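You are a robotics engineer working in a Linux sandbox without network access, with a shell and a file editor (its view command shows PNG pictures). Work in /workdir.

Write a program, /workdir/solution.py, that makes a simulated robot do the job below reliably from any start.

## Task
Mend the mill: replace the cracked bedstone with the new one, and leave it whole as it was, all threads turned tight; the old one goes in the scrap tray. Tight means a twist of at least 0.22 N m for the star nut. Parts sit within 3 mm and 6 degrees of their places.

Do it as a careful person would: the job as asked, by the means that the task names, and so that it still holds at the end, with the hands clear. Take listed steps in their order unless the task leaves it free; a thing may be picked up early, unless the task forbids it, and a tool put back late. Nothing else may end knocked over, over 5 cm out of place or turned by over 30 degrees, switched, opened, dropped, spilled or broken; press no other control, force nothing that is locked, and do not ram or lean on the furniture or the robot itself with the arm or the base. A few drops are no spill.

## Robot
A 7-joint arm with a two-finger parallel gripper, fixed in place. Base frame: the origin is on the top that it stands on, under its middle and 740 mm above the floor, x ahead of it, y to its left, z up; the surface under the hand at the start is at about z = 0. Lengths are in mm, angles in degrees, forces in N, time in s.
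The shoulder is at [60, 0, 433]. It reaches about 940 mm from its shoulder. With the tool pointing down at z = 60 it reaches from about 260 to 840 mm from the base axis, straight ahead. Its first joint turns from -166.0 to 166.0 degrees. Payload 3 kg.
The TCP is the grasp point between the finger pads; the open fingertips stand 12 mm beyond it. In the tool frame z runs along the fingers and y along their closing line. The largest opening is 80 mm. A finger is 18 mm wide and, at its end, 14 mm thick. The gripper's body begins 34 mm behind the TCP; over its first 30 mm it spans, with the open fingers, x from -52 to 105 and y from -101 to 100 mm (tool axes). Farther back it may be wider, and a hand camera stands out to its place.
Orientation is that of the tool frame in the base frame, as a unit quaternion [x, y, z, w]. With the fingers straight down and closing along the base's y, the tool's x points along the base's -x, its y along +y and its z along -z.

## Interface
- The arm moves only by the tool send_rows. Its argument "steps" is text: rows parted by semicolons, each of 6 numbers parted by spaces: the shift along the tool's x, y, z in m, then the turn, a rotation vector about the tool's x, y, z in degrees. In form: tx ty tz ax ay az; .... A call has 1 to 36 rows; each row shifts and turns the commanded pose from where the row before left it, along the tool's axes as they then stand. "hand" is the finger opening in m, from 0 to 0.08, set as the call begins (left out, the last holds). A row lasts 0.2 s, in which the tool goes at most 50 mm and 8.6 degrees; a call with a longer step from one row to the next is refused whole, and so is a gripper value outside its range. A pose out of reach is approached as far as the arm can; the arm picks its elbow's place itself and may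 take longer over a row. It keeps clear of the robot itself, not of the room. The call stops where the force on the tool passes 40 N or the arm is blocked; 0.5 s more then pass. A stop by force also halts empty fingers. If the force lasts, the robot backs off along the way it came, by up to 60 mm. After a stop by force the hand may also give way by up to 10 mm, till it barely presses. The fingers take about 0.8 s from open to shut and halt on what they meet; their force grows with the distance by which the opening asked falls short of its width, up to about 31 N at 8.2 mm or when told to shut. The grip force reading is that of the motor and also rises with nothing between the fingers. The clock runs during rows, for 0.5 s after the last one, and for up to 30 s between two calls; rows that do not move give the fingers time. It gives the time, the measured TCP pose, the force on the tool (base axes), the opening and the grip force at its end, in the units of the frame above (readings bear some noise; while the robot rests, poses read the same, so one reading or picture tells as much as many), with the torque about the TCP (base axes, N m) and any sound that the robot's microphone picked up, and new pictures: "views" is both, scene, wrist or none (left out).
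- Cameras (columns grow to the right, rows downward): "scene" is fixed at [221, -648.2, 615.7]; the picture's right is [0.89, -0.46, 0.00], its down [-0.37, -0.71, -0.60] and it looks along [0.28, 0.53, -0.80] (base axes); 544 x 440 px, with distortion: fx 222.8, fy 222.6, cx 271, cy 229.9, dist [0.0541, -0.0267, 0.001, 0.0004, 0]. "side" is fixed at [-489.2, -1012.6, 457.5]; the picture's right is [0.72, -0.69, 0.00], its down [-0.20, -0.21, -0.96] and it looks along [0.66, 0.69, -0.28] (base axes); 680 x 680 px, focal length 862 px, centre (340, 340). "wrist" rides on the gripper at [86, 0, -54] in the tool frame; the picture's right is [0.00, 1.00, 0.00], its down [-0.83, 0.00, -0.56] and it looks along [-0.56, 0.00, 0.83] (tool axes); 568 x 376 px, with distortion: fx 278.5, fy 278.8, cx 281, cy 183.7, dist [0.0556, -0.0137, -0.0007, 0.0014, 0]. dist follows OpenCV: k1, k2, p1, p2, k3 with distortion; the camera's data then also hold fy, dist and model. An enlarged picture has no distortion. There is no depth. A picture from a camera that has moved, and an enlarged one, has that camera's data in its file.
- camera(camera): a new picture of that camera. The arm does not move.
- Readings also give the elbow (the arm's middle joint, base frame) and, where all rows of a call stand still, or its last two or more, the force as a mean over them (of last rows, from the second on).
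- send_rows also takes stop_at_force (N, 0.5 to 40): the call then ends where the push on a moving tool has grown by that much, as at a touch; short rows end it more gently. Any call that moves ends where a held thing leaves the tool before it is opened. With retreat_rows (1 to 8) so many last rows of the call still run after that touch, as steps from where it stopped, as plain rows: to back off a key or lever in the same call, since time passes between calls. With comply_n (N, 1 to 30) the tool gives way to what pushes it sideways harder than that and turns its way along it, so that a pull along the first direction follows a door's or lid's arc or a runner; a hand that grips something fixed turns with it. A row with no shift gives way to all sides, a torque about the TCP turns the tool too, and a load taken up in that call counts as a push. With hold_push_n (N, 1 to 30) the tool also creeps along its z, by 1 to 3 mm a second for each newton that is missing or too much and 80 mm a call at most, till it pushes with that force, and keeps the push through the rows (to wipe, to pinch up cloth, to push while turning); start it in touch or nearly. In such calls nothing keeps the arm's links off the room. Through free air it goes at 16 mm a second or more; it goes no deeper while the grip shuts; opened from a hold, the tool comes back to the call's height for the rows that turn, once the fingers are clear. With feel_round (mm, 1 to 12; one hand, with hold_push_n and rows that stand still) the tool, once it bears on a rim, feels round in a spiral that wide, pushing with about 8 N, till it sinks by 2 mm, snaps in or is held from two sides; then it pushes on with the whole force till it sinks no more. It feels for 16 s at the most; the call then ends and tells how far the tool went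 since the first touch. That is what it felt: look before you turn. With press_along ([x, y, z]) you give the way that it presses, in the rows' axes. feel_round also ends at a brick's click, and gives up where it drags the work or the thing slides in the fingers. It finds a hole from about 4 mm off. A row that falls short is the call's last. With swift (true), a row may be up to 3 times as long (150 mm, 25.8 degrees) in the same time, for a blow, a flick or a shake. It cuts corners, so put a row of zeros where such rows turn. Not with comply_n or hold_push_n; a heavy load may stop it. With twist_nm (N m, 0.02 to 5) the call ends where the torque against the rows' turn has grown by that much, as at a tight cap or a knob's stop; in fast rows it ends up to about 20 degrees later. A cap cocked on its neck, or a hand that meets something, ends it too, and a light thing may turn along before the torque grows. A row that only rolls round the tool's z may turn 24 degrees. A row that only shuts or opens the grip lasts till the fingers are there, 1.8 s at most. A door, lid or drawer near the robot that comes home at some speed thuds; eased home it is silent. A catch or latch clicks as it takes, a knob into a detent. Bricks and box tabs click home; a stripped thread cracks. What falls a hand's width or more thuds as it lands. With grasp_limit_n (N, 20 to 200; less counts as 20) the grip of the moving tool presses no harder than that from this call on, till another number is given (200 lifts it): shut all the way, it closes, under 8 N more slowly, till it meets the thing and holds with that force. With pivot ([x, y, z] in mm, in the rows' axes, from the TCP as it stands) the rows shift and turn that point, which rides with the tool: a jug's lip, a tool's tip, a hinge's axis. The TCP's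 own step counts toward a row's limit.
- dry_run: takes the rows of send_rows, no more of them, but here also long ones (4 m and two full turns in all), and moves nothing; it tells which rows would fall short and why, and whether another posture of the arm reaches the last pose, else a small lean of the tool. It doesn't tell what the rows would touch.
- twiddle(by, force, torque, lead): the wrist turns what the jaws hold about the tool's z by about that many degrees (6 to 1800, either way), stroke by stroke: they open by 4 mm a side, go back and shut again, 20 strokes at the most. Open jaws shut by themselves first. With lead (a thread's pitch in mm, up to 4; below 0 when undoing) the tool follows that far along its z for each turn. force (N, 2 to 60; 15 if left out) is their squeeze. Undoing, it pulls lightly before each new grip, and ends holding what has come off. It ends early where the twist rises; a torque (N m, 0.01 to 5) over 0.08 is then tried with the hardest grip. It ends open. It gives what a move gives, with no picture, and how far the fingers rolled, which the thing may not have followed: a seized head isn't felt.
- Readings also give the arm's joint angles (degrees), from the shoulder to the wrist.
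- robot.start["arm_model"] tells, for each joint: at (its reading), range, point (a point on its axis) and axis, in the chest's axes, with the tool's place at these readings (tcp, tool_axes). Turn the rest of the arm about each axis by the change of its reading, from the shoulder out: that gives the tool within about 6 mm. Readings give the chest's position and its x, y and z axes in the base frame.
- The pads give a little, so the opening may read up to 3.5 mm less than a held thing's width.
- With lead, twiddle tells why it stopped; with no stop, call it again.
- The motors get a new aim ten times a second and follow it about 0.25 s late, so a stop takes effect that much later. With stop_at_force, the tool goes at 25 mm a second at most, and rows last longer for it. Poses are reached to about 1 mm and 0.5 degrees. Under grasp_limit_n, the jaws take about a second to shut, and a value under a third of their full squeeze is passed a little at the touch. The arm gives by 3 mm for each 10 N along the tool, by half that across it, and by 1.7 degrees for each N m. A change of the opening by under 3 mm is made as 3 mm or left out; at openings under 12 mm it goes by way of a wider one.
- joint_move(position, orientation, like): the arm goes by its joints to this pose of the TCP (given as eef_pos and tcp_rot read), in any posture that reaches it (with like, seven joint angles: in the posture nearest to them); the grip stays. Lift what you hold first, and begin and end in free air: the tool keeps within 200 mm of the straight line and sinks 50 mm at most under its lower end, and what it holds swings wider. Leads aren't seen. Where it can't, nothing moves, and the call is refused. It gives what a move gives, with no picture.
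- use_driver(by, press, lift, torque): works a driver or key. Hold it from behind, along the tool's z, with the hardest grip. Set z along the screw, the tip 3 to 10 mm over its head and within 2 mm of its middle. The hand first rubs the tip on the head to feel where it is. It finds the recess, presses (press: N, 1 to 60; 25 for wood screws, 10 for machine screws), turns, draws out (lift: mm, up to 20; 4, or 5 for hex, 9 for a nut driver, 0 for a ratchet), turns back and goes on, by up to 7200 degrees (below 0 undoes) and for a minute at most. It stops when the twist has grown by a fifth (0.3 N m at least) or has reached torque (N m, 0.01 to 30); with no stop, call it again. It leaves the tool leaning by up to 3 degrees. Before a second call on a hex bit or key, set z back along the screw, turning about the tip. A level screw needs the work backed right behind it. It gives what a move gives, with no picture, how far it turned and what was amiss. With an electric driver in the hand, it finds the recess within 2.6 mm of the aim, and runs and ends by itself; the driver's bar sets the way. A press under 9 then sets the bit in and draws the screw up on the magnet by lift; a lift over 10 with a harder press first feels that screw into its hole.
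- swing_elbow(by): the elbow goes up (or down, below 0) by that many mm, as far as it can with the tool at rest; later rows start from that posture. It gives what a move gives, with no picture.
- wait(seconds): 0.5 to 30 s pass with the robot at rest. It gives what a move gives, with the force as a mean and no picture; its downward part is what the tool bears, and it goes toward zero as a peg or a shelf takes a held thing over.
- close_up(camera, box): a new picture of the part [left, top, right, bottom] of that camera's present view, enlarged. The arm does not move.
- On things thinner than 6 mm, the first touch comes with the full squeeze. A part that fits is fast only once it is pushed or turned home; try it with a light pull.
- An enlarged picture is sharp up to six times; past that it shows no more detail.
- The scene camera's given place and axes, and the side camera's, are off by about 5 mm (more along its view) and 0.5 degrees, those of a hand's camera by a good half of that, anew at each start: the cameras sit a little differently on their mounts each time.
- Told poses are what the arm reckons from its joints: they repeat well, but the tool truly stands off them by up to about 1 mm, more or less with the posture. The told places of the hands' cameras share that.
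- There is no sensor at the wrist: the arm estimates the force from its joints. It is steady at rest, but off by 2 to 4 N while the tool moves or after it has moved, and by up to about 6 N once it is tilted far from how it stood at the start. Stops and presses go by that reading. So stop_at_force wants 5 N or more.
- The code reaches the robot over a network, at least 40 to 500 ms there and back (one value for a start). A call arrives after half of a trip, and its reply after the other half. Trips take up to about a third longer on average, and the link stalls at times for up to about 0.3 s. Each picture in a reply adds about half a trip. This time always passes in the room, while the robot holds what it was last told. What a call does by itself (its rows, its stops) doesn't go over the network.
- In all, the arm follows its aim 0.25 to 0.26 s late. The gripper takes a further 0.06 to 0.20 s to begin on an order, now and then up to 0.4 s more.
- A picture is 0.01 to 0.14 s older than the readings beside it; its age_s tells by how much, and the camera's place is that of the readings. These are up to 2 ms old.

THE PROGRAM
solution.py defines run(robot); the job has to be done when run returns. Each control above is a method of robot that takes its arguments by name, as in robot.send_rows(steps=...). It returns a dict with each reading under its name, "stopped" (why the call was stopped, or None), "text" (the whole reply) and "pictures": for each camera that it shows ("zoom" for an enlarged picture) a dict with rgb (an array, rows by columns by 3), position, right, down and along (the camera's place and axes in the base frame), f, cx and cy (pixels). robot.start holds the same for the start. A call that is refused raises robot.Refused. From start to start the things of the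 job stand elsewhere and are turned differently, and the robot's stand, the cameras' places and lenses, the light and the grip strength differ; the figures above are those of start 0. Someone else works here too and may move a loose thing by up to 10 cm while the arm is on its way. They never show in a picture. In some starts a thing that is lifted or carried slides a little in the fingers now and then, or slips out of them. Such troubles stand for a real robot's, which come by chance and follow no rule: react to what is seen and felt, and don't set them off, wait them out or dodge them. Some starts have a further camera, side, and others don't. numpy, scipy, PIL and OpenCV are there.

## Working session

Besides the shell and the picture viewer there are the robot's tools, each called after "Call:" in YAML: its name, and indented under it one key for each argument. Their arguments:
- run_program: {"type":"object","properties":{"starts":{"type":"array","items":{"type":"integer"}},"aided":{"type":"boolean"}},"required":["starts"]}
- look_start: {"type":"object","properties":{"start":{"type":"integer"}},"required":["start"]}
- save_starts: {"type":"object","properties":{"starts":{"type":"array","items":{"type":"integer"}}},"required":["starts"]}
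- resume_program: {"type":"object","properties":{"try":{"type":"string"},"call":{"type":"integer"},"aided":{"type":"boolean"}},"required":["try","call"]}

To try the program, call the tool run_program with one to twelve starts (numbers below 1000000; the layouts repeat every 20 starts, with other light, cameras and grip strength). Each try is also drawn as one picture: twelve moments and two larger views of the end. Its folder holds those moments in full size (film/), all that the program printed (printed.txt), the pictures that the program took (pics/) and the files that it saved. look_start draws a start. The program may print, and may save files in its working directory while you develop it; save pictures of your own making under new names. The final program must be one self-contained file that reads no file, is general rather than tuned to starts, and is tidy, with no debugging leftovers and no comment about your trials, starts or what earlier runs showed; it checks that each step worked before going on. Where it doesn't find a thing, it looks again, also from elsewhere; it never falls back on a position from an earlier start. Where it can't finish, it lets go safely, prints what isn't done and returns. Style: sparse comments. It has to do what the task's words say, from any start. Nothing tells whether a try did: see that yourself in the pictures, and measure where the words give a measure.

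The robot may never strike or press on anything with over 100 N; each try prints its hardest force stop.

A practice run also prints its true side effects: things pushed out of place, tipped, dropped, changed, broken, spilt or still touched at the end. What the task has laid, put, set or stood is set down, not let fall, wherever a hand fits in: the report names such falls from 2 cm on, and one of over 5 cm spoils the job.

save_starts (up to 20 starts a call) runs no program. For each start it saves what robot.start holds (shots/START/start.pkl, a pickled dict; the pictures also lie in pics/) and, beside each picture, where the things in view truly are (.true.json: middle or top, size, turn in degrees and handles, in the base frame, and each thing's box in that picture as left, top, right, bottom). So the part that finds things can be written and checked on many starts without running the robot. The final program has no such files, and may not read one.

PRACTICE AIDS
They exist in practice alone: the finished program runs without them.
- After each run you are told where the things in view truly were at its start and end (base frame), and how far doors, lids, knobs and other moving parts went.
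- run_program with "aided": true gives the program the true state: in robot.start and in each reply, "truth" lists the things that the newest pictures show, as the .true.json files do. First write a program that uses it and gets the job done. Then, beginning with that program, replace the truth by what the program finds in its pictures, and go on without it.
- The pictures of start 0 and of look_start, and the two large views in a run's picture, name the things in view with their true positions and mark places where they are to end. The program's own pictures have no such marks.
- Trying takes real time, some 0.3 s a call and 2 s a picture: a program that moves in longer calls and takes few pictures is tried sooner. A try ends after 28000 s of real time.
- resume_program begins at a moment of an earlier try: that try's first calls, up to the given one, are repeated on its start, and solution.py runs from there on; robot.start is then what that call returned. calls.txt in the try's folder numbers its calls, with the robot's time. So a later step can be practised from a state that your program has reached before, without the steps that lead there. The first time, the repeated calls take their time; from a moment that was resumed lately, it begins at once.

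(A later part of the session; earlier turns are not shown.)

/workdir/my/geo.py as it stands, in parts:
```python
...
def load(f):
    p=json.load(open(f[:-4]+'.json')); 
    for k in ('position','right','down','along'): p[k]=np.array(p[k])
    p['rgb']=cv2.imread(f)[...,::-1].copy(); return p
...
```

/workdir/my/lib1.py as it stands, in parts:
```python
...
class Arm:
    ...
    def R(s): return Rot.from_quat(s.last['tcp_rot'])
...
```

View /workdir/my/t.png

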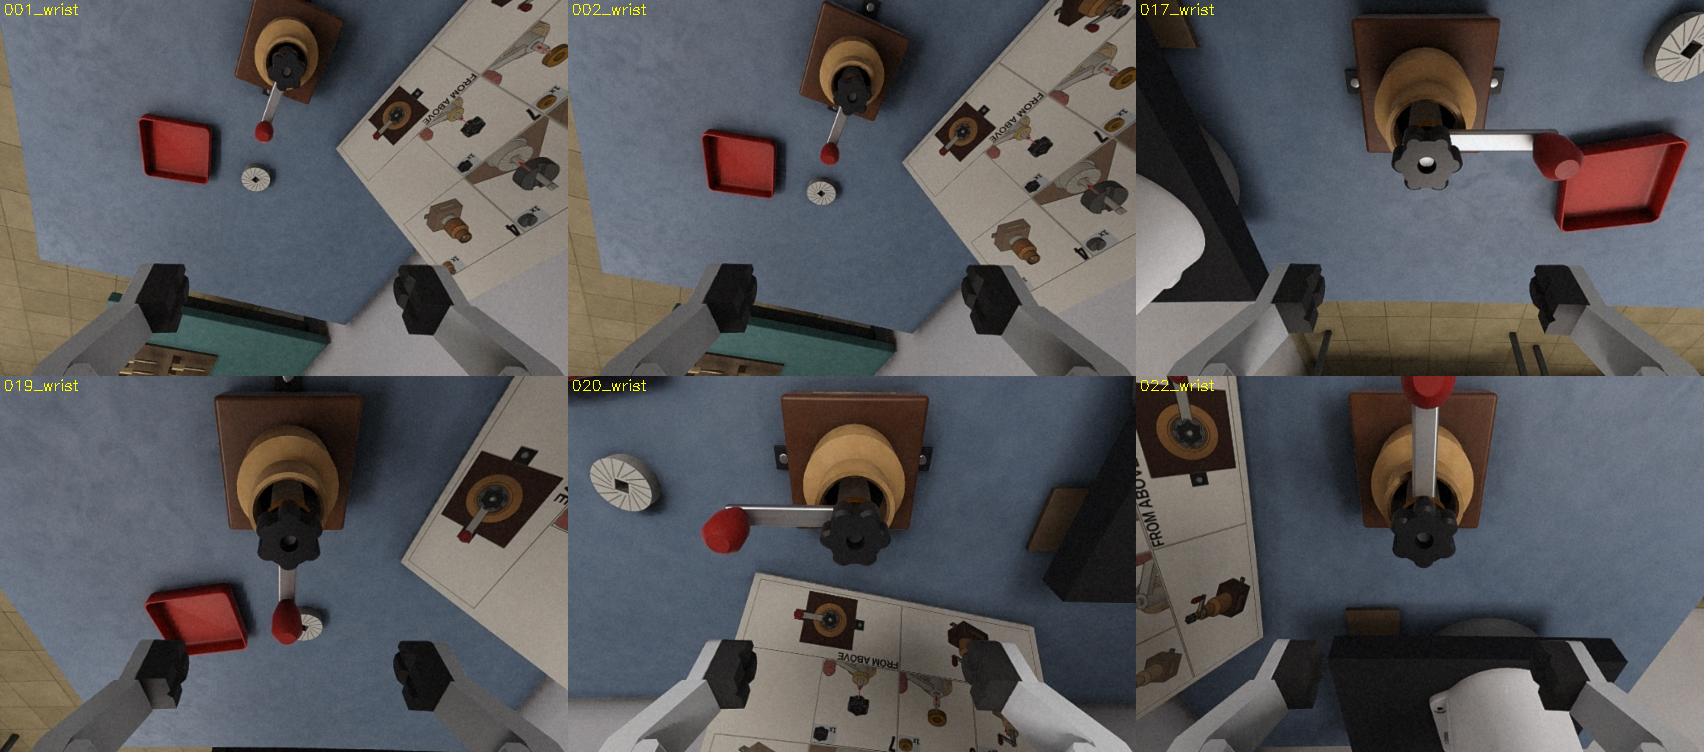

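View /workdir/my/t2.png

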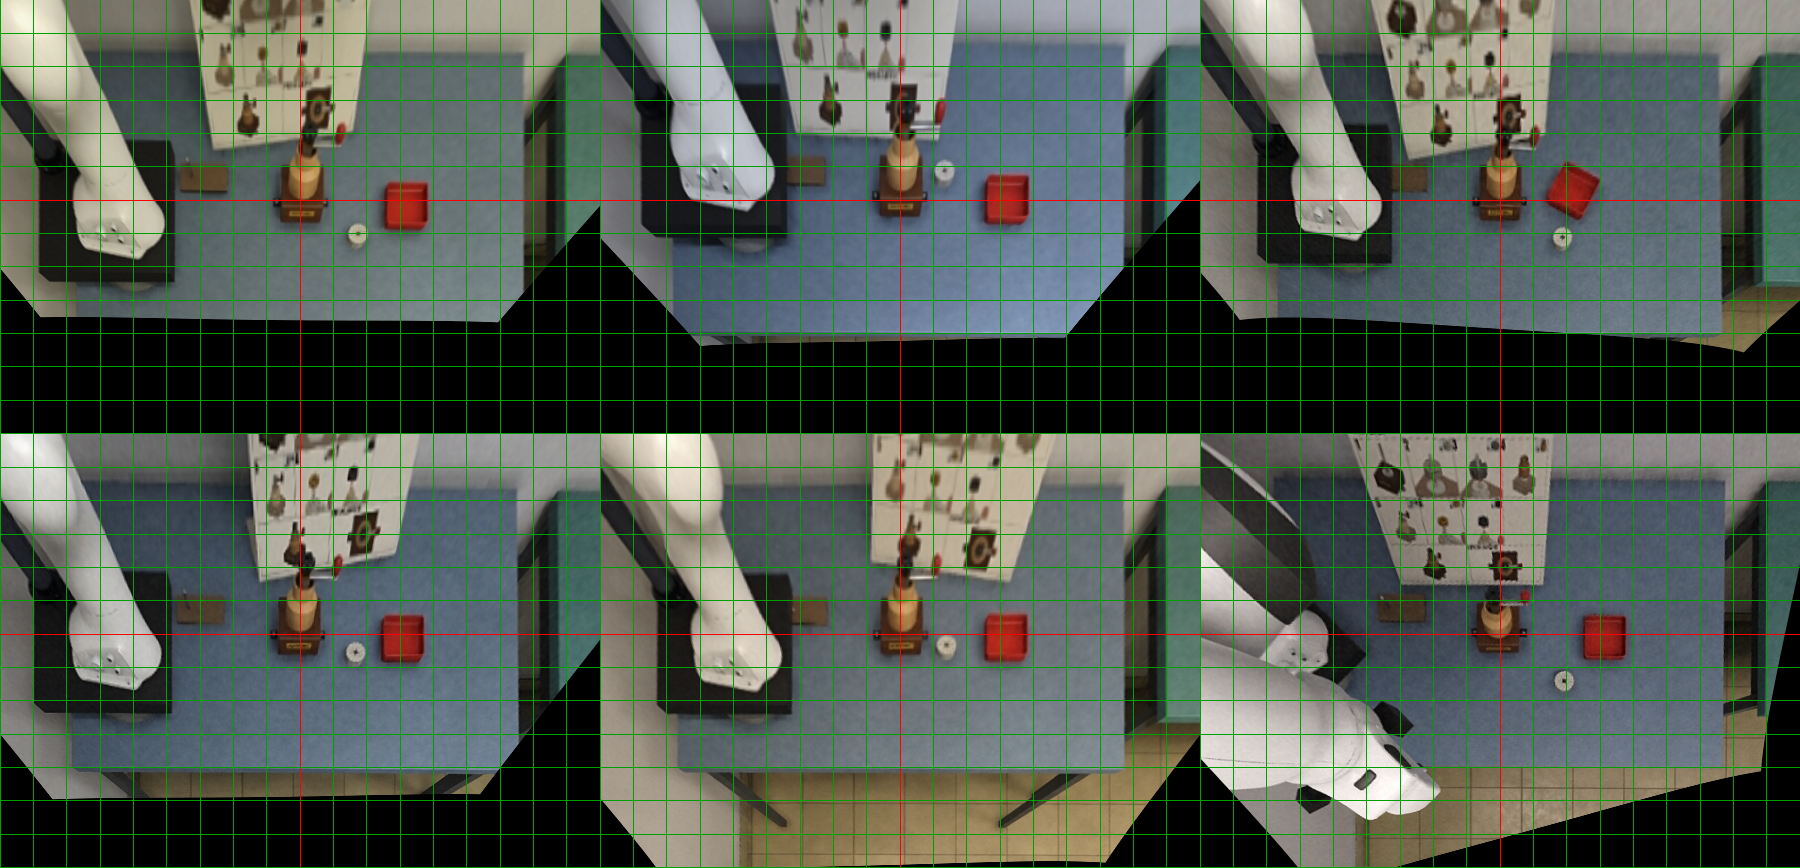

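```bash
cd /workdir; cat > my/col.py <<'E'
import pickle,json,numpy as np,cv2
np.set_printoptions(precision=2,suppress=True,linewidth=200)
def proj(p,P):
    d=np.atleast_2d(P)-p['position']; w=d@p['along']; u=d@p['right']/w; v=d@p['down']/w
    k=p.get('dist',[0]*5); r2=u*u+v*v; s=1+k[0]*r2+k[1]*r2*r2
    return np.stack([p['cx']+p['f']*u*s,p['cy']+p['f']*v*s],-1)
res={}
for s in range(20):
    d=pickle.load(open(f'shots/{s}/start.pkl','rb'))
    T={t['name']:t for t in json.load(open(f'shots/{s}/pics/000_scene.true.json'))['things']}
    M=np.array(T['star nut']['centre'][:2]+[0]); a=np.radians(T['star nut']['yaw']); R=np.array([[np.cos(a),-np.sin(a),0],[np.sin(a),np.cos(a),0],[0,0,1]])
    for c,p in d['pictures'].items():
        L=np.log(cv2.GaussianBlur(p['rgb'].astype('f4'),(0,0),.7)+8); h,w=L.shape[:2]
        def col(P):
            uv=np.round(proj(p,np.array(P,float))).astype(int); ok=(uv[:,0]>=0)&(uv[:,0]<w)&(uv[:,1]>=0)&(uv[:,1]<h)
            if ok.mean()<.5: return None
            x=np.median(L[uv[ok,1],uv[ok,0]],0); return np.array([x[1],x[0]-x[1],x[2]-x[1]])
        g=np.array([[x,y,0] for x in range(-100,300,40) for y in range(-250,-80,40)])
        tb=col(M+g@R.T)
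        if tb is None: continue
        v=p['position']-M; v[2]=0; v/=np.linalg.norm(v)
        S={'table':tb,'stone':col([np.array(T['new bedstone']['centre'])+[14*np.cos(t),14*np.sin(t),9] for t in range(7)]),'tray':col([np.array(T['scrap tray']['top'])-v*20]),
           'shoulder':col([M+v*33+[0,0,103]]),'wall':col([M+v*40+[0,0,72]]),'base':col([M+R@[x,y,50] for x in(-48,48) for y in (-48,48)]),'nut':col([M+[0,0,168]]),'knob':col([M+R@[74,0,164]])}
        for k,x in S.items():
            if x is not None: res.setdefault((k,c),[]).append(x if k=='table' else x-tb)
for k in sorted(res):
    A=np.array(res[k]); print(k,len(A),'p5',np.percentile(A,5,0),'med',np.median(A,0),'p95',np.percentile(A,95,0))
E
python3 my/col.py
```

```text
('base', 'scene') 20 p5 [-0.89  0.3  -0.47] med [-0.78  0.52 -0.41] p95 [-0.61  0.55 -0.27]
('base', 'side') 20 p5 [-0.81  0.29 -0.53] med [-0.68  0.53 -0.44] p95 [-0.41  0.6  -0.32]
('base', 'wrist') 19 p5 [-0.86  0.27 -0.52] med [-0.77  0.45 -0.37] p95 [-0.43  0.58 -0.25]
('knob', 'scene') 20 p5 [-1.52  0.98 -0.27] med [-0.96  1.15 -0.22] p95 [-0.68  1.29 -0.1 ]
('knob', 'side') 20 p5 [-1.36  1.17 -0.29] med [-1.14  1.3  -0.26] p95 [-0.81  1.37 -0.2 ]
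('knob', 'wrist') 18 p5 [-1.6   0.48 -0.28] med [-1.27  1.28 -0.22] p95 [-0.32  1.39 -0.13]
('nut', 'scene') 20 p5 [-1.34  0.11 -0.17] med [-1.1   0.13 -0.13] p95 [-0.53  0.17 -0.1 ]
('nut', 'side') 20 p5 [-1.77  0.08 -0.15] med [-1.03  0.13 -0.12] p95 [-0.59  0.15 -0.09]
('nut', 'wrist') 17 p5 [-1.24  0.07 -0.15] med [-0.8   0.1  -0.11] p95 [-0.21  0.14 -0.1 ]
('shoulder', 'scene') 20 p5 [-0.55  0.28 -0.57] med [ 0.24  0.35 -0.48] p95 [ 0.36  0.4  -0.41]
('shoulder', 'side') 20 p5 [ 0.1   0.29 -0.57] med [ 0.24  0.34 -0.5 ] p95 [ 0.32  0.38 -0.44]
('shoulder', 'wrist') 17 p5 [-0.68  0.29 -0.58] med [-0.2   0.33 -0.55] p95 [ 0.27  0.4  -0.44]
('stone', 'scene') 20 p5 [ 0.17  0.12 -0.2 ] med [ 0.38  0.14 -0.18] p95 [ 0.43  0.17 -0.15]
('stone', 'side') 20 p5 [ 0.29  0.13 -0.2 ] med [ 0.38  0.14 -0.18] p95 [ 0.45  0.17 -0.16]
('stone', 'wrist') 19 p5 [-0.33  0.08 -0.18] med [ 0.25  0.11 -0.15] p95 [ 0.4   0.15 -0.12]
('table', 'scene') 20 p5 [ 4.63 -0.15  0.02] med [ 4.73 -0.11  0.09] p95 [ 4.92 -0.04  0.14]
('table', 'side') 20 p5 [ 4.64 -0.14  0.05] med [ 4.77 -0.11  0.08] p95 [ 4.93 -0.06  0.13]
('table', 'wrist') 19 p5 [ 4.57 -0.12  0.01] med [ 4.94 -0.07  0.06] p95 [ 5.15 -0.04  0.1 ]
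('tray', 'scene') 20 p5 [-1.08  0.96 -0.36] med [-0.94  1.43 -0.33] p95 [-0.58  1.55 -0.21]
('tray', 'side') 20 p5 [-1.03  1.4  -0.39] med [-0.97  1.47 -0.36] p95 [-0.93  1.53 -0.33]
('tray', 'wrist') 19 p5 [-1.25  0.59 -0.33] med [-0.87  1.14 -0.25] p95 [-0.54  1.45 -0.15]
('wall', 'scene') 20 p5 [-0.99  0.37 -0.63] med [-0.05  0.39 -0.59] p95 [ 0.06  0.57 -0.51]
('wall', 'side') 20 p5 [-0.34  0.37 -0.65] med [-0.16  0.41 -0.6 ] p95 [ 0.03  0.46 -0.58]
('wall', 'wrist') 17 p5 [-0.94  0.34 -0.62] med [-0.46  0.39 -0.54] p95 [-0.09  0.41 -0.48]
```

```bash
cd /workdir; ls; ls my; ls runs
```

```text
my
pics
runs
shots
solution.py
start0
col.py
e1.py
e2.py
e3.py
e4.py
e5.py
e6.py
e7.py
geo.py
lib0.py
lib1.py
sheet.py
sheet_scene0.png
sheet_scene1.png
sheet_side0.png
sheet_side1.png
sheet_wrist0.png
sheet_wrist1.png
t.png
t2.png
tile.py
002_start1
003_start12
004_start12
005_start12
006_start12
007_start12
008_start12
009_start12
010_start12
011_start13
011_start14
011_start5
```

```bash
cd /workdir; cat my/lib1.py; cat my/geo.py; cat my/tile.py; cat my/e7.py
```

```text
import numpy as np, cv2, pickle
from scipy.spatial.transform import Rotation as Rot

def attitude(yaw, lean=0.0):
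    return Rot.from_euler('z', yaw, degrees=True) * Rot.from_quat([0, 1, 0, 0]) * Rot.from_euler('y', lean, degrees=True)

def rows_between(a, b, step=40.0, turn=8.0):
    """a, b: x, y, z, yaw, lean"""
    d = b - a
    n = max(1, int(np.ceil(max(np.linalg.norm(d[:3]) / step, np.hypot(d[3], d[4]) / turn))))
    out = []
    for i in range(n):
        p, q = a + d * i / n, a + d * (i + 1) / n
        R = attitude(*p[3:]).inv()
        out.append([*R.apply(q[:3] - p[:3]) / 1000, *(R * attitude(*q[3:])).as_rotvec(degrees=True)])
    return out

def text(rows):
    return '; '.join(' '.join(f'{v:.7f}' for v in r) for r in rows)

class Arm:
    def __init__(s, robot):
        s.r = robot; s.last = robot.start; s.log = []
        X = s.R.as_matrix()
        yaw = np.degrees(np.arctan2(-X[0, 1], X[1, 1]))
        s.cmd = np.array([*s.p, yaw, np.degrees(np.arcsin(X[2, 0]))])
    @property
    def p(s): return np.array(s.last['eef_pos'], float)
    @property
    def R(s): return Rot.from_quat(s.last['tcp_rot'])
    def go(s, pose, step=40, turn=8, still=0, **kw):
        pose = np.array(pose, float)
        rows = rows_between(s.cmd, pose, step, turn) + [[0] * 6] * still
        while rows:
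            rep = s.last = s.r.send_rows(steps=text(rows[:36]), **kw); rows = rows[36:]
            if rep['stopped']: break
        s.cmd = pose.copy()
        if rep['stopped']: s.cmd[:3] = s.p
        e = (attitude(*pose[3:]).inv() * s.R).as_rotvec(degrees=True)
        print('go', np.round(pose, 1), 'err', np.round(s.p - pose[:3], 1), np.round(e, 1), rep['wrist_force'], rep['finger_gap'], rep['joint angles'], (rep['stopped'] or '')[:60])
        s.keep(rep)
        return rep
    def keep(s, rep):
        for c, p in rep.get('pictures', {}).items():
            s.log.append(dict(cam=c, pic=p, eef=s.last['eef_pos'], rot=s.last['tcp_rot'], gap=s.last['finger_gap'], truth=rep.get('truth')))
    def dry(s, poses):
        rows, a = [], s.cmd
        for b in poses:
            b = np.array(b, float); rows += rows_between(a, b, 1000, 45); a = b
        return s.r.dry_run(steps=text(rows))['text']

def truth(rep):
    return {t['name']: t for t in rep.get('truth', [])}
def turn2(deg, v):
    c, s = np.cos(np.radians(deg)), np.sin(np.radians(deg))
    return np.array([c * v[0] - s * v[1], s * v[0] + c * v[1]])
import json,numpy as np,cv2
def load(f):
    p=json.load(open(f[:-4]+'.json')); 
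    for k in ('position','right','down','along'): p[k]=np.array(p[k])
    p['rgb']=cv2.imread(f)[...,::-1].copy(); return p
def ray(p,u,v):
    K=np.array([[p['f'],0,p['cx']],[0,p.get('fy',p['f']),p['cy']],[0,0,1]])
    x,y=cv2.undistortPoints(np.array([[[u,v]]],float),K,np.array(p.get('dist',[0]*5),float))[0,0]
    return p['along']+x*p['right']+y*p['down']
def onz(p,u,v,z):
    d=ray(p,u,v); return p['position']+d*(z-p['position'][2])/d[2]
def onplane(p,u,v,P,n):
    d=ray(p,u,v); return p['position']+d*((np.array(P)-p['position'])@n)/(d@n)
import sys,cv2,numpy as np
out=sys.argv[1]; n=int(sys.argv[2]); fs=sys.argv[3:]
ims=[cv2.imread(f) for f in fs]
h=max(i.shape[0] for i in ims); w=max(i.shape[1] for i in ims)
P=[]
for f,i in zip(fs,ims):
    c=np.zeros((h,w,3),np.uint8); c[:i.shape[0],:i.shape[1]]=i
    cv2.putText(c,f.split('/')[-1][:-4],(3,14),0,.5,(0,255,255),1); P.append(c)
while len(P)%n: P.append(P[0]*0)
cv2.imwrite(out,np.vstack([np.hstack(P[k:k+n]) for k in range(0,len(P),n)]))
def run(robot):
    a = Arm(robot); a.keep(robot.start)
    T = truth(robot.start)
    M = np.array(T['star nut']['centre'][:2]); my = T['star nut']['yaw']
    az = np.degrees(np.arctan2(M[1], M[0] - 60))
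    print('mill', M, my, az)
    S = np.array([60, 0]) + turn2(az, [330, 0])
    a.go([*S, 420, az, 0], views='wrist')
    a.go([*M, 400, az, 0], views='wrist')
    for yaw in range(-180, 211, 30):
        print(yaw, 'rel az', round(my + yaw - az), a.dry([[*M, 260, az + np.clip(my + yaw - az, -90, 150), 0], [*M, 220, my + yaw, 45], [*M, 73, my + yaw, 45]])[:330])
    for yaw in (-90, 0, 90, 180):
        a.go([*(M + turn2(my + yaw, [10, 0])), 250, my + yaw, 0], views='wrist')
    a.go([*M, 250, my, 0])
    for d in ([0, 0, -20], [1, 0, 0], [0.5, 0, 0], [0, 0.5, 0], [0, 0.5, 0], [-1, 0, 0], [0, 0, -1], [0, -2, 0], [0, 0, 0]):
        a.go(a.cmd + [*d, 0, 0])
    a.go([*M, 260, my - 60, 0])
    a.go([*M, 260, my - 90, 45], views='wrist')
    P = M + turn2(my, [80, -190])
    a.go([*P, 260, my - 90, 45], views='wrist')
    a.go([*P, 120, my - 90, 45])
    pickle.dump(a.log, open('log.pkl', 'wb'))
```

View /workdir/start0/pics/000_scene.png

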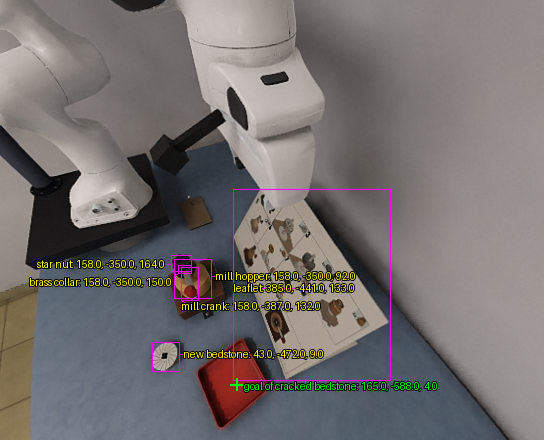

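View /workdir/start0/pics/000_side.png

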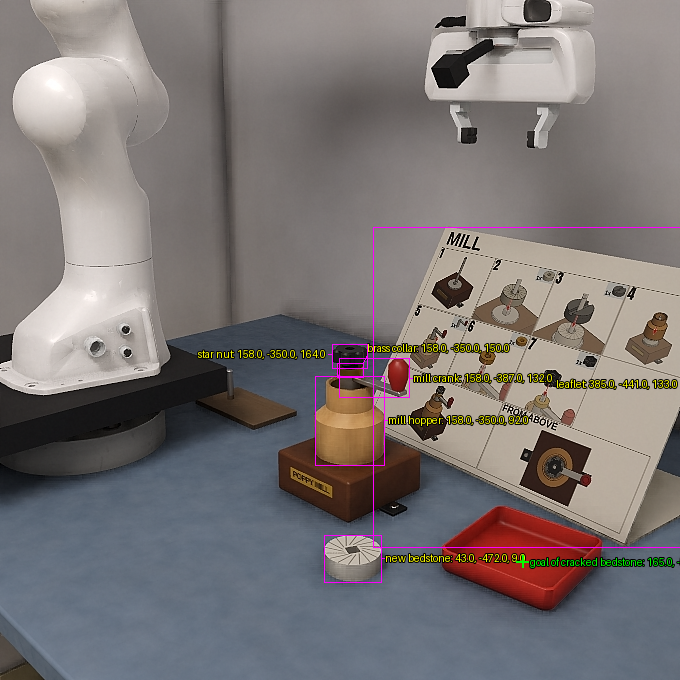

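View /workdir/start0/pics/000_wrist.png

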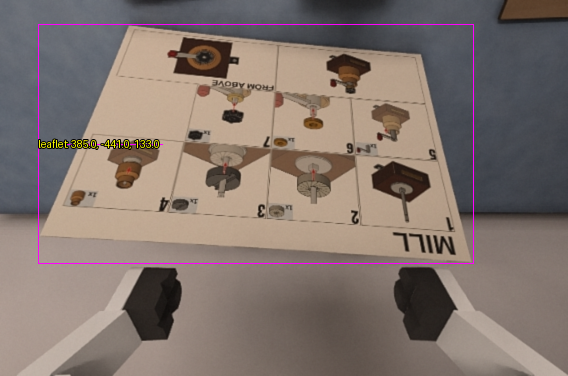

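```bash
cd /workdir; cat shots/0/pics/000_scene.true.json | python3 -c "
import json,sys
d=json.load(sys.stdin)
for t in (d if isinstance(d,list) else d['things']): print(t)
"; cat my/e6.py; cat my/e5.py
```

```text
{'name': 'new bedstone', 'centre': [43.0, -472.0, 9.0], 'size': [55.0, 55.0, 18.0], 'yaw': 65.0, 'tilt': 0, 'foot_top_z': [0.0, 18.0], 'box': [152, 342, 179, 371]}
{'name': 'mill hopper', 'centre': [158.0, -350.0, 92.0], 'size': [80.0, 80.0, 84.0], 'yaw': -90.0, 'tilt': 0, 'foot_top_z': [50.0, 134.0], 'box': [174, 259, 211, 298]}
{'name': 'mill crank', 'centre': [158.0, -387.0, 132.0], 'size': [97.0, 23.0, 94.0], 'yaw': -90.0, 'tilt': 0, 'foot_top_z': [85.0, 178.0], 'box': [181, 267, 198, 300]}
{'name': 'brass collar', 'centre': [158.0, -350.0, 150.0], 'size': [30.0, 30.0, 8.0], 'yaw': -90.0, 'tilt': 0, 'foot_top_z': [146.0, 154.0], 'box': [178, 265, 191, 273]}
{'name': 'star nut', 'centre': [158.0, -350.0, 164.0], 'size': [40.0, 36.0, 20.0], 'yaw': -90.0, 'tilt': 0, 'foot_top_z': [154.0, 174.0], 'box': [171, 255, 191, 271]}
{'name': 'scrap tray', 'top': [165.0, -588.0, 4.0], 'size': [114.0, 114.0], 'yaw': 97.0}
{'name': 'leaflet', 'centre': [385.0, -441.0, 133.0], 'size': [420.0, 193.0, 265.0], 'yaw': -95.0, 'tilt': 0, 'foot_top_z': [0.0, 265.0], 'box': [233, 189, 390, 380]}
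def tilted(az, th=45):
    """hand's body on the side az of the spindle, camera above the far side"""
    return down(az, th)
def run(robot):
    a = Arm(robot)
    M = np.array([500, 58, 0.])
    a.take(robot.wait(seconds=0.5))
    a.go([640, -30, 230], down(0))
    P = np.array([381, 8, 0.])
    a.go(P + [0, 0, 230], down(0), hand=0.05)
    a.go(P + [0, 0, 62], down(0))
    a.hand(0)
    a.go(P + [0, 0, 250], down(0))
    a.go(P + [0, 0, 250], down(-135))
    P = M + [46 + 60, 46 + 60, 0]
    a.go(P + [0, 0, 250], down(-135))
    a.go(P + [0, 0, 68], down(-135))
    a.go(P + [0, 0, 55], down(-135), stop_at_force=6)
    a.hand(50)
    a.go(P + [0, 0, 230], down(-135), hand=0.07)
    R = tilted(-135)
    print(R.as_matrix().round(2))
    print(robot.dry_run(steps=';'.join(a.rows(M + [0, 0, 220], R, 400, 90))))
    a.go(M + [0, 0, 220], R, views='wrist')
    a.go(M + [0, 0, 130], R, views='wrist', stop_at_force=6)
    a.go(M + [0, 0, 92], R, views='wrist', stop_at_force=6)
    a.zoom('side', M + [0, 0, 130], 80)
    a.hand(0, views='wrist')
    a.go(M + [0, 0, 205], R, step=15, views='wrist')
    tr(robot)
    P = np.array([680, -100, 0.])
    a.go(P + [0, 0, 205], R)
    a.go(P + [0, 0, 26], R)
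    a.go(P + [0, 0, 10], R, stop_at_force=6)
    a.hand(70, views='wrist')
    a.go(P + [0, 0, 220], R)
    a.go(M + [0, 0, 220], R, views='wrist')
    a.go(M + [0, 0, 90], R)
    a.go(M + [0, 0, 68], R, stop_at_force=6, views='wrist')
    a.zoom('side', M + [0, 0, 120], 80)
    a.go(M + [0, 0, max(a.p[2] + 2, 75)], R)
    a.hand(0, views='wrist')
    a.go(M + [0, 0, 205], R, step=15, views='wrist')
    tr(robot)
    a.zoom('side', M + [0, 0, 70], 57)
def run(robot):
    a = Arm(robot)
    M = np.array([500, 58, 0.])
    a.take(robot.wait(seconds=0.5))
    a.go([500, 58, 260], down(0))
    P = M + [-47 - 74, -50, 0]
    a.go(P + [0, 0, 260], down(0))
    a.go(P + [0, 0, 70], down(0))
    a.go(P + [0, 0, 55], down(0), stop_at_force=6)
    a.hand(50, views='wrist')
    a.go(P + [0, 0, 200], down(0), hand=0.08)
    tr(robot)
    a.zoom('side', P + [30, 0, 50], 70)
    a.go([500, 58, 200], down(0))
    a.go([500, 58, 136], down(0), stop_at_force=8)
    a.hand(0)
    a.go([500, 58, 150], down(0), stop_at_force=12)
    a.go([500, 58, 270], down(0), step=20, views='wrist')
    tr(robot)
    a.zoom('side', M + [0, 0, 110], 80)
    a.go([470, -170, 270], down(0))
    a.go([470, -170, 92], down(0))
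    a.go([470, -170, 80], down(0), stop_at_force=6)
    a.hand(80)
    a.go([470, -170, 220], down(0))
    a.go([500, 58, 220], down(0))
    a.zoom('wrist', M + [0, 0, 90], 70)
    a.go([500, 58, 220], down(-60))
    a.zoom('wrist', M + [0, 0, 90], 70)
    cam = robot.camera(camera='side')['pictures']['side']
    T = np.array([640, -30, 150.])
    d = T - cam['position']
    yaw = np.degrees(np.arctan2(d[1], d[0])) - 90
    print(yaw)
    a.go(T + [0, 0, 70], down(yaw))
    a.go(T, down(yaw))
    r = a.zoom('side', T + [0, 0, 60], 110)
    r = a.zoom('side', T + [0, 0, 10], 57)
    short(a.take(robot.wait(seconds=0.5)))
    a.go(T, down(yaw - 90))
    r = a.zoom('side', T + [0, 0, 60], 110)
    short(a.take(robot.wait(seconds=0.5)))
```

```bash
cd /workdir; ls runs/008_start12/pics runs/009_start12/pics runs/010_start12/pics runs/011_start5/pics | grep png | tr '\n' ' '; python3 my/tile.py my/t.png 3 $(ls runs/010_start12/pics/*wrist.png | tail -9)
```

```text
046_side.png 047_zoom.png 056_wrist.png 057_zoom.png 060_wrist.png 061_side.png 062_zoom.png 070_wrist.png 071_zoom.png 075_wrist.png 076_wrist.png 077_side.png 078_side.png 079_zoom.png 080_wrist.png 081_side.png 082_zoom.png 083_side.png 085_side.png 091_wrist.png 093_side.png 094_side.png 095_zoom.png 101_wrist.png 102_side.png 103_side.png 104_zoom.png 112_wrist.png 113_zoom.png 115_wrist.png 116_zoom.png 117_side.png 121_side.png 122_zoom.png 123_side.png 124_zoom.png 127_side.png 128_zoom.png 146_wrist.png 147_wrist.png 148_wrist.png 150_side.png 151_zoom.png 152_wrist.png 153_wrist.png 154_side.png 158_wrist.png 160_wrist.png 162_wrist.png 164_side.png 165_zoom.png 167_wrist.png 168_wrist.png 169_side.png 170_side.png 171_zoom.png 000_scene.png 000_side.png 000_wrist.png 001_wrist.png 002_wrist.png 018_wrist.png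 020_wrist.png 021_wrist.png 023_wrist.png 038_wrist.png 039_wrist.png 
```

View /workdir/my/t.png

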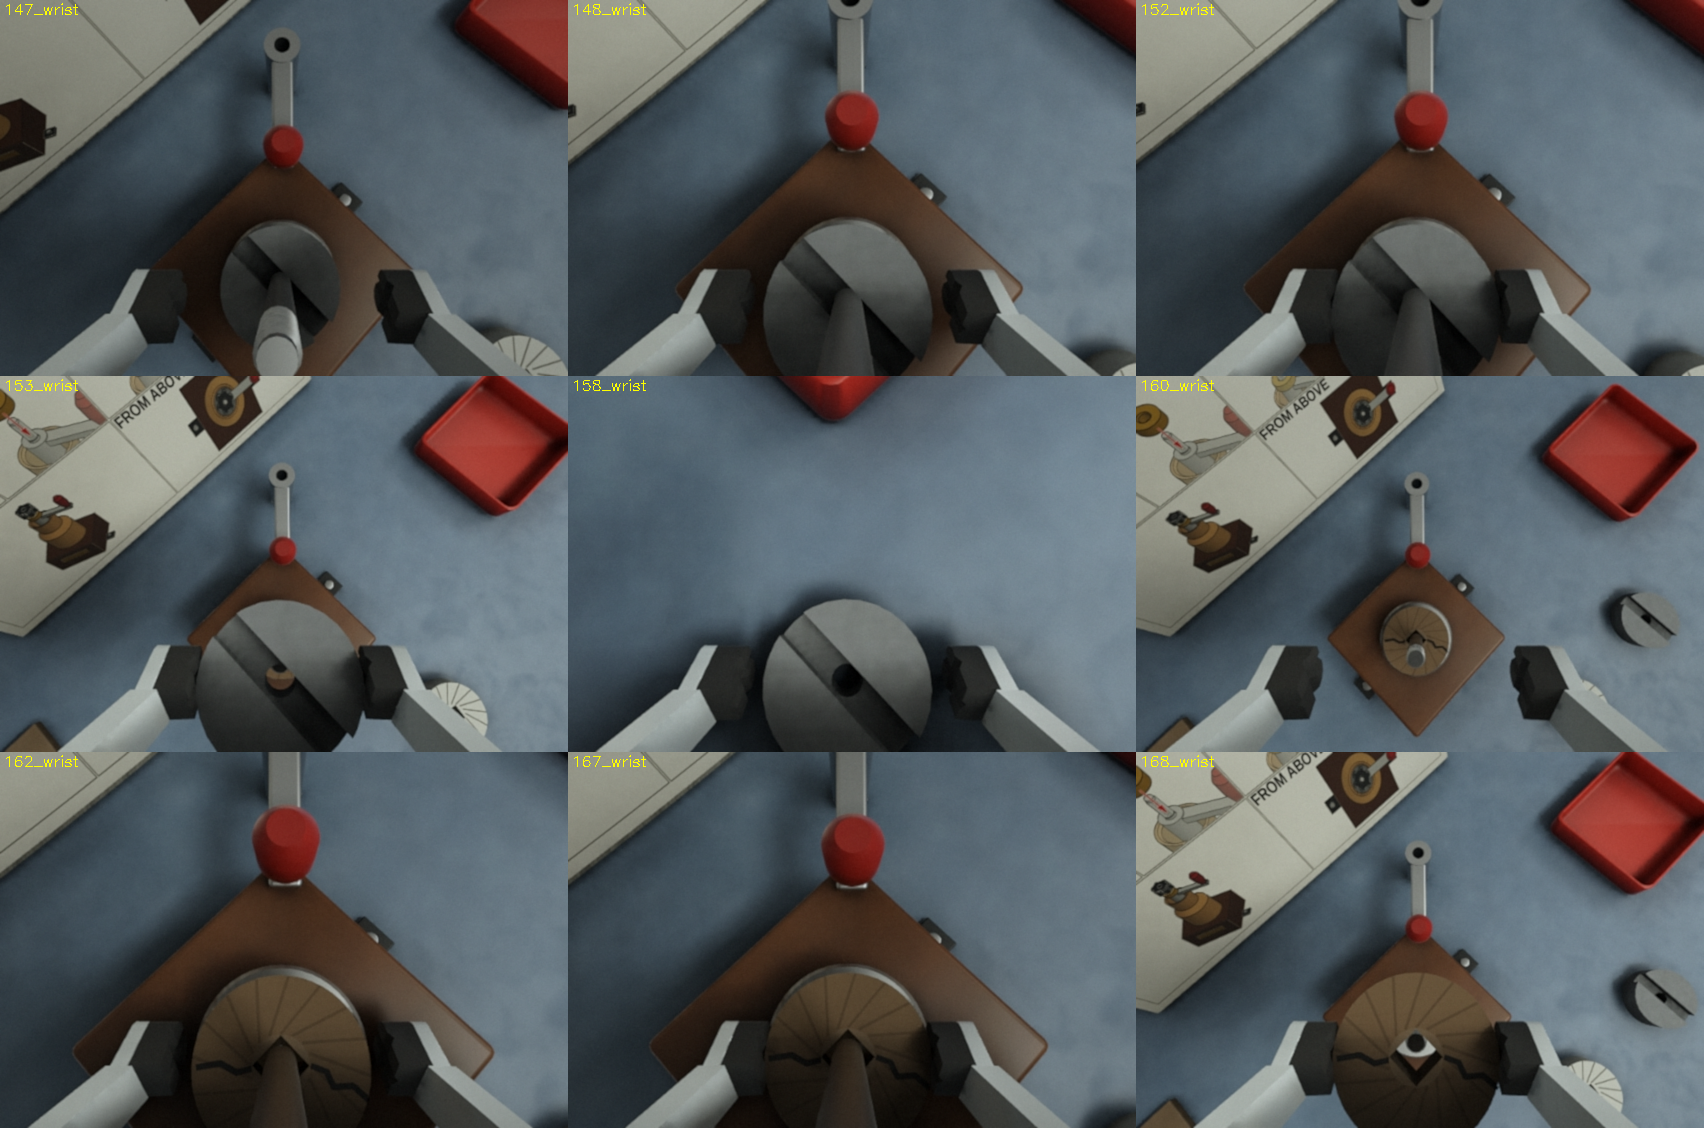

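```bash
cd /workdir; python3 my/tile.py my/t.png 3 runs/008_start12/pics/*wrist.png runs/009_start12/pics/*wrist.png; ls runs/008_start12/pics/*wrist.png runs/009_start12/pics/*wrist.png | wc -l
```

```text
10
```

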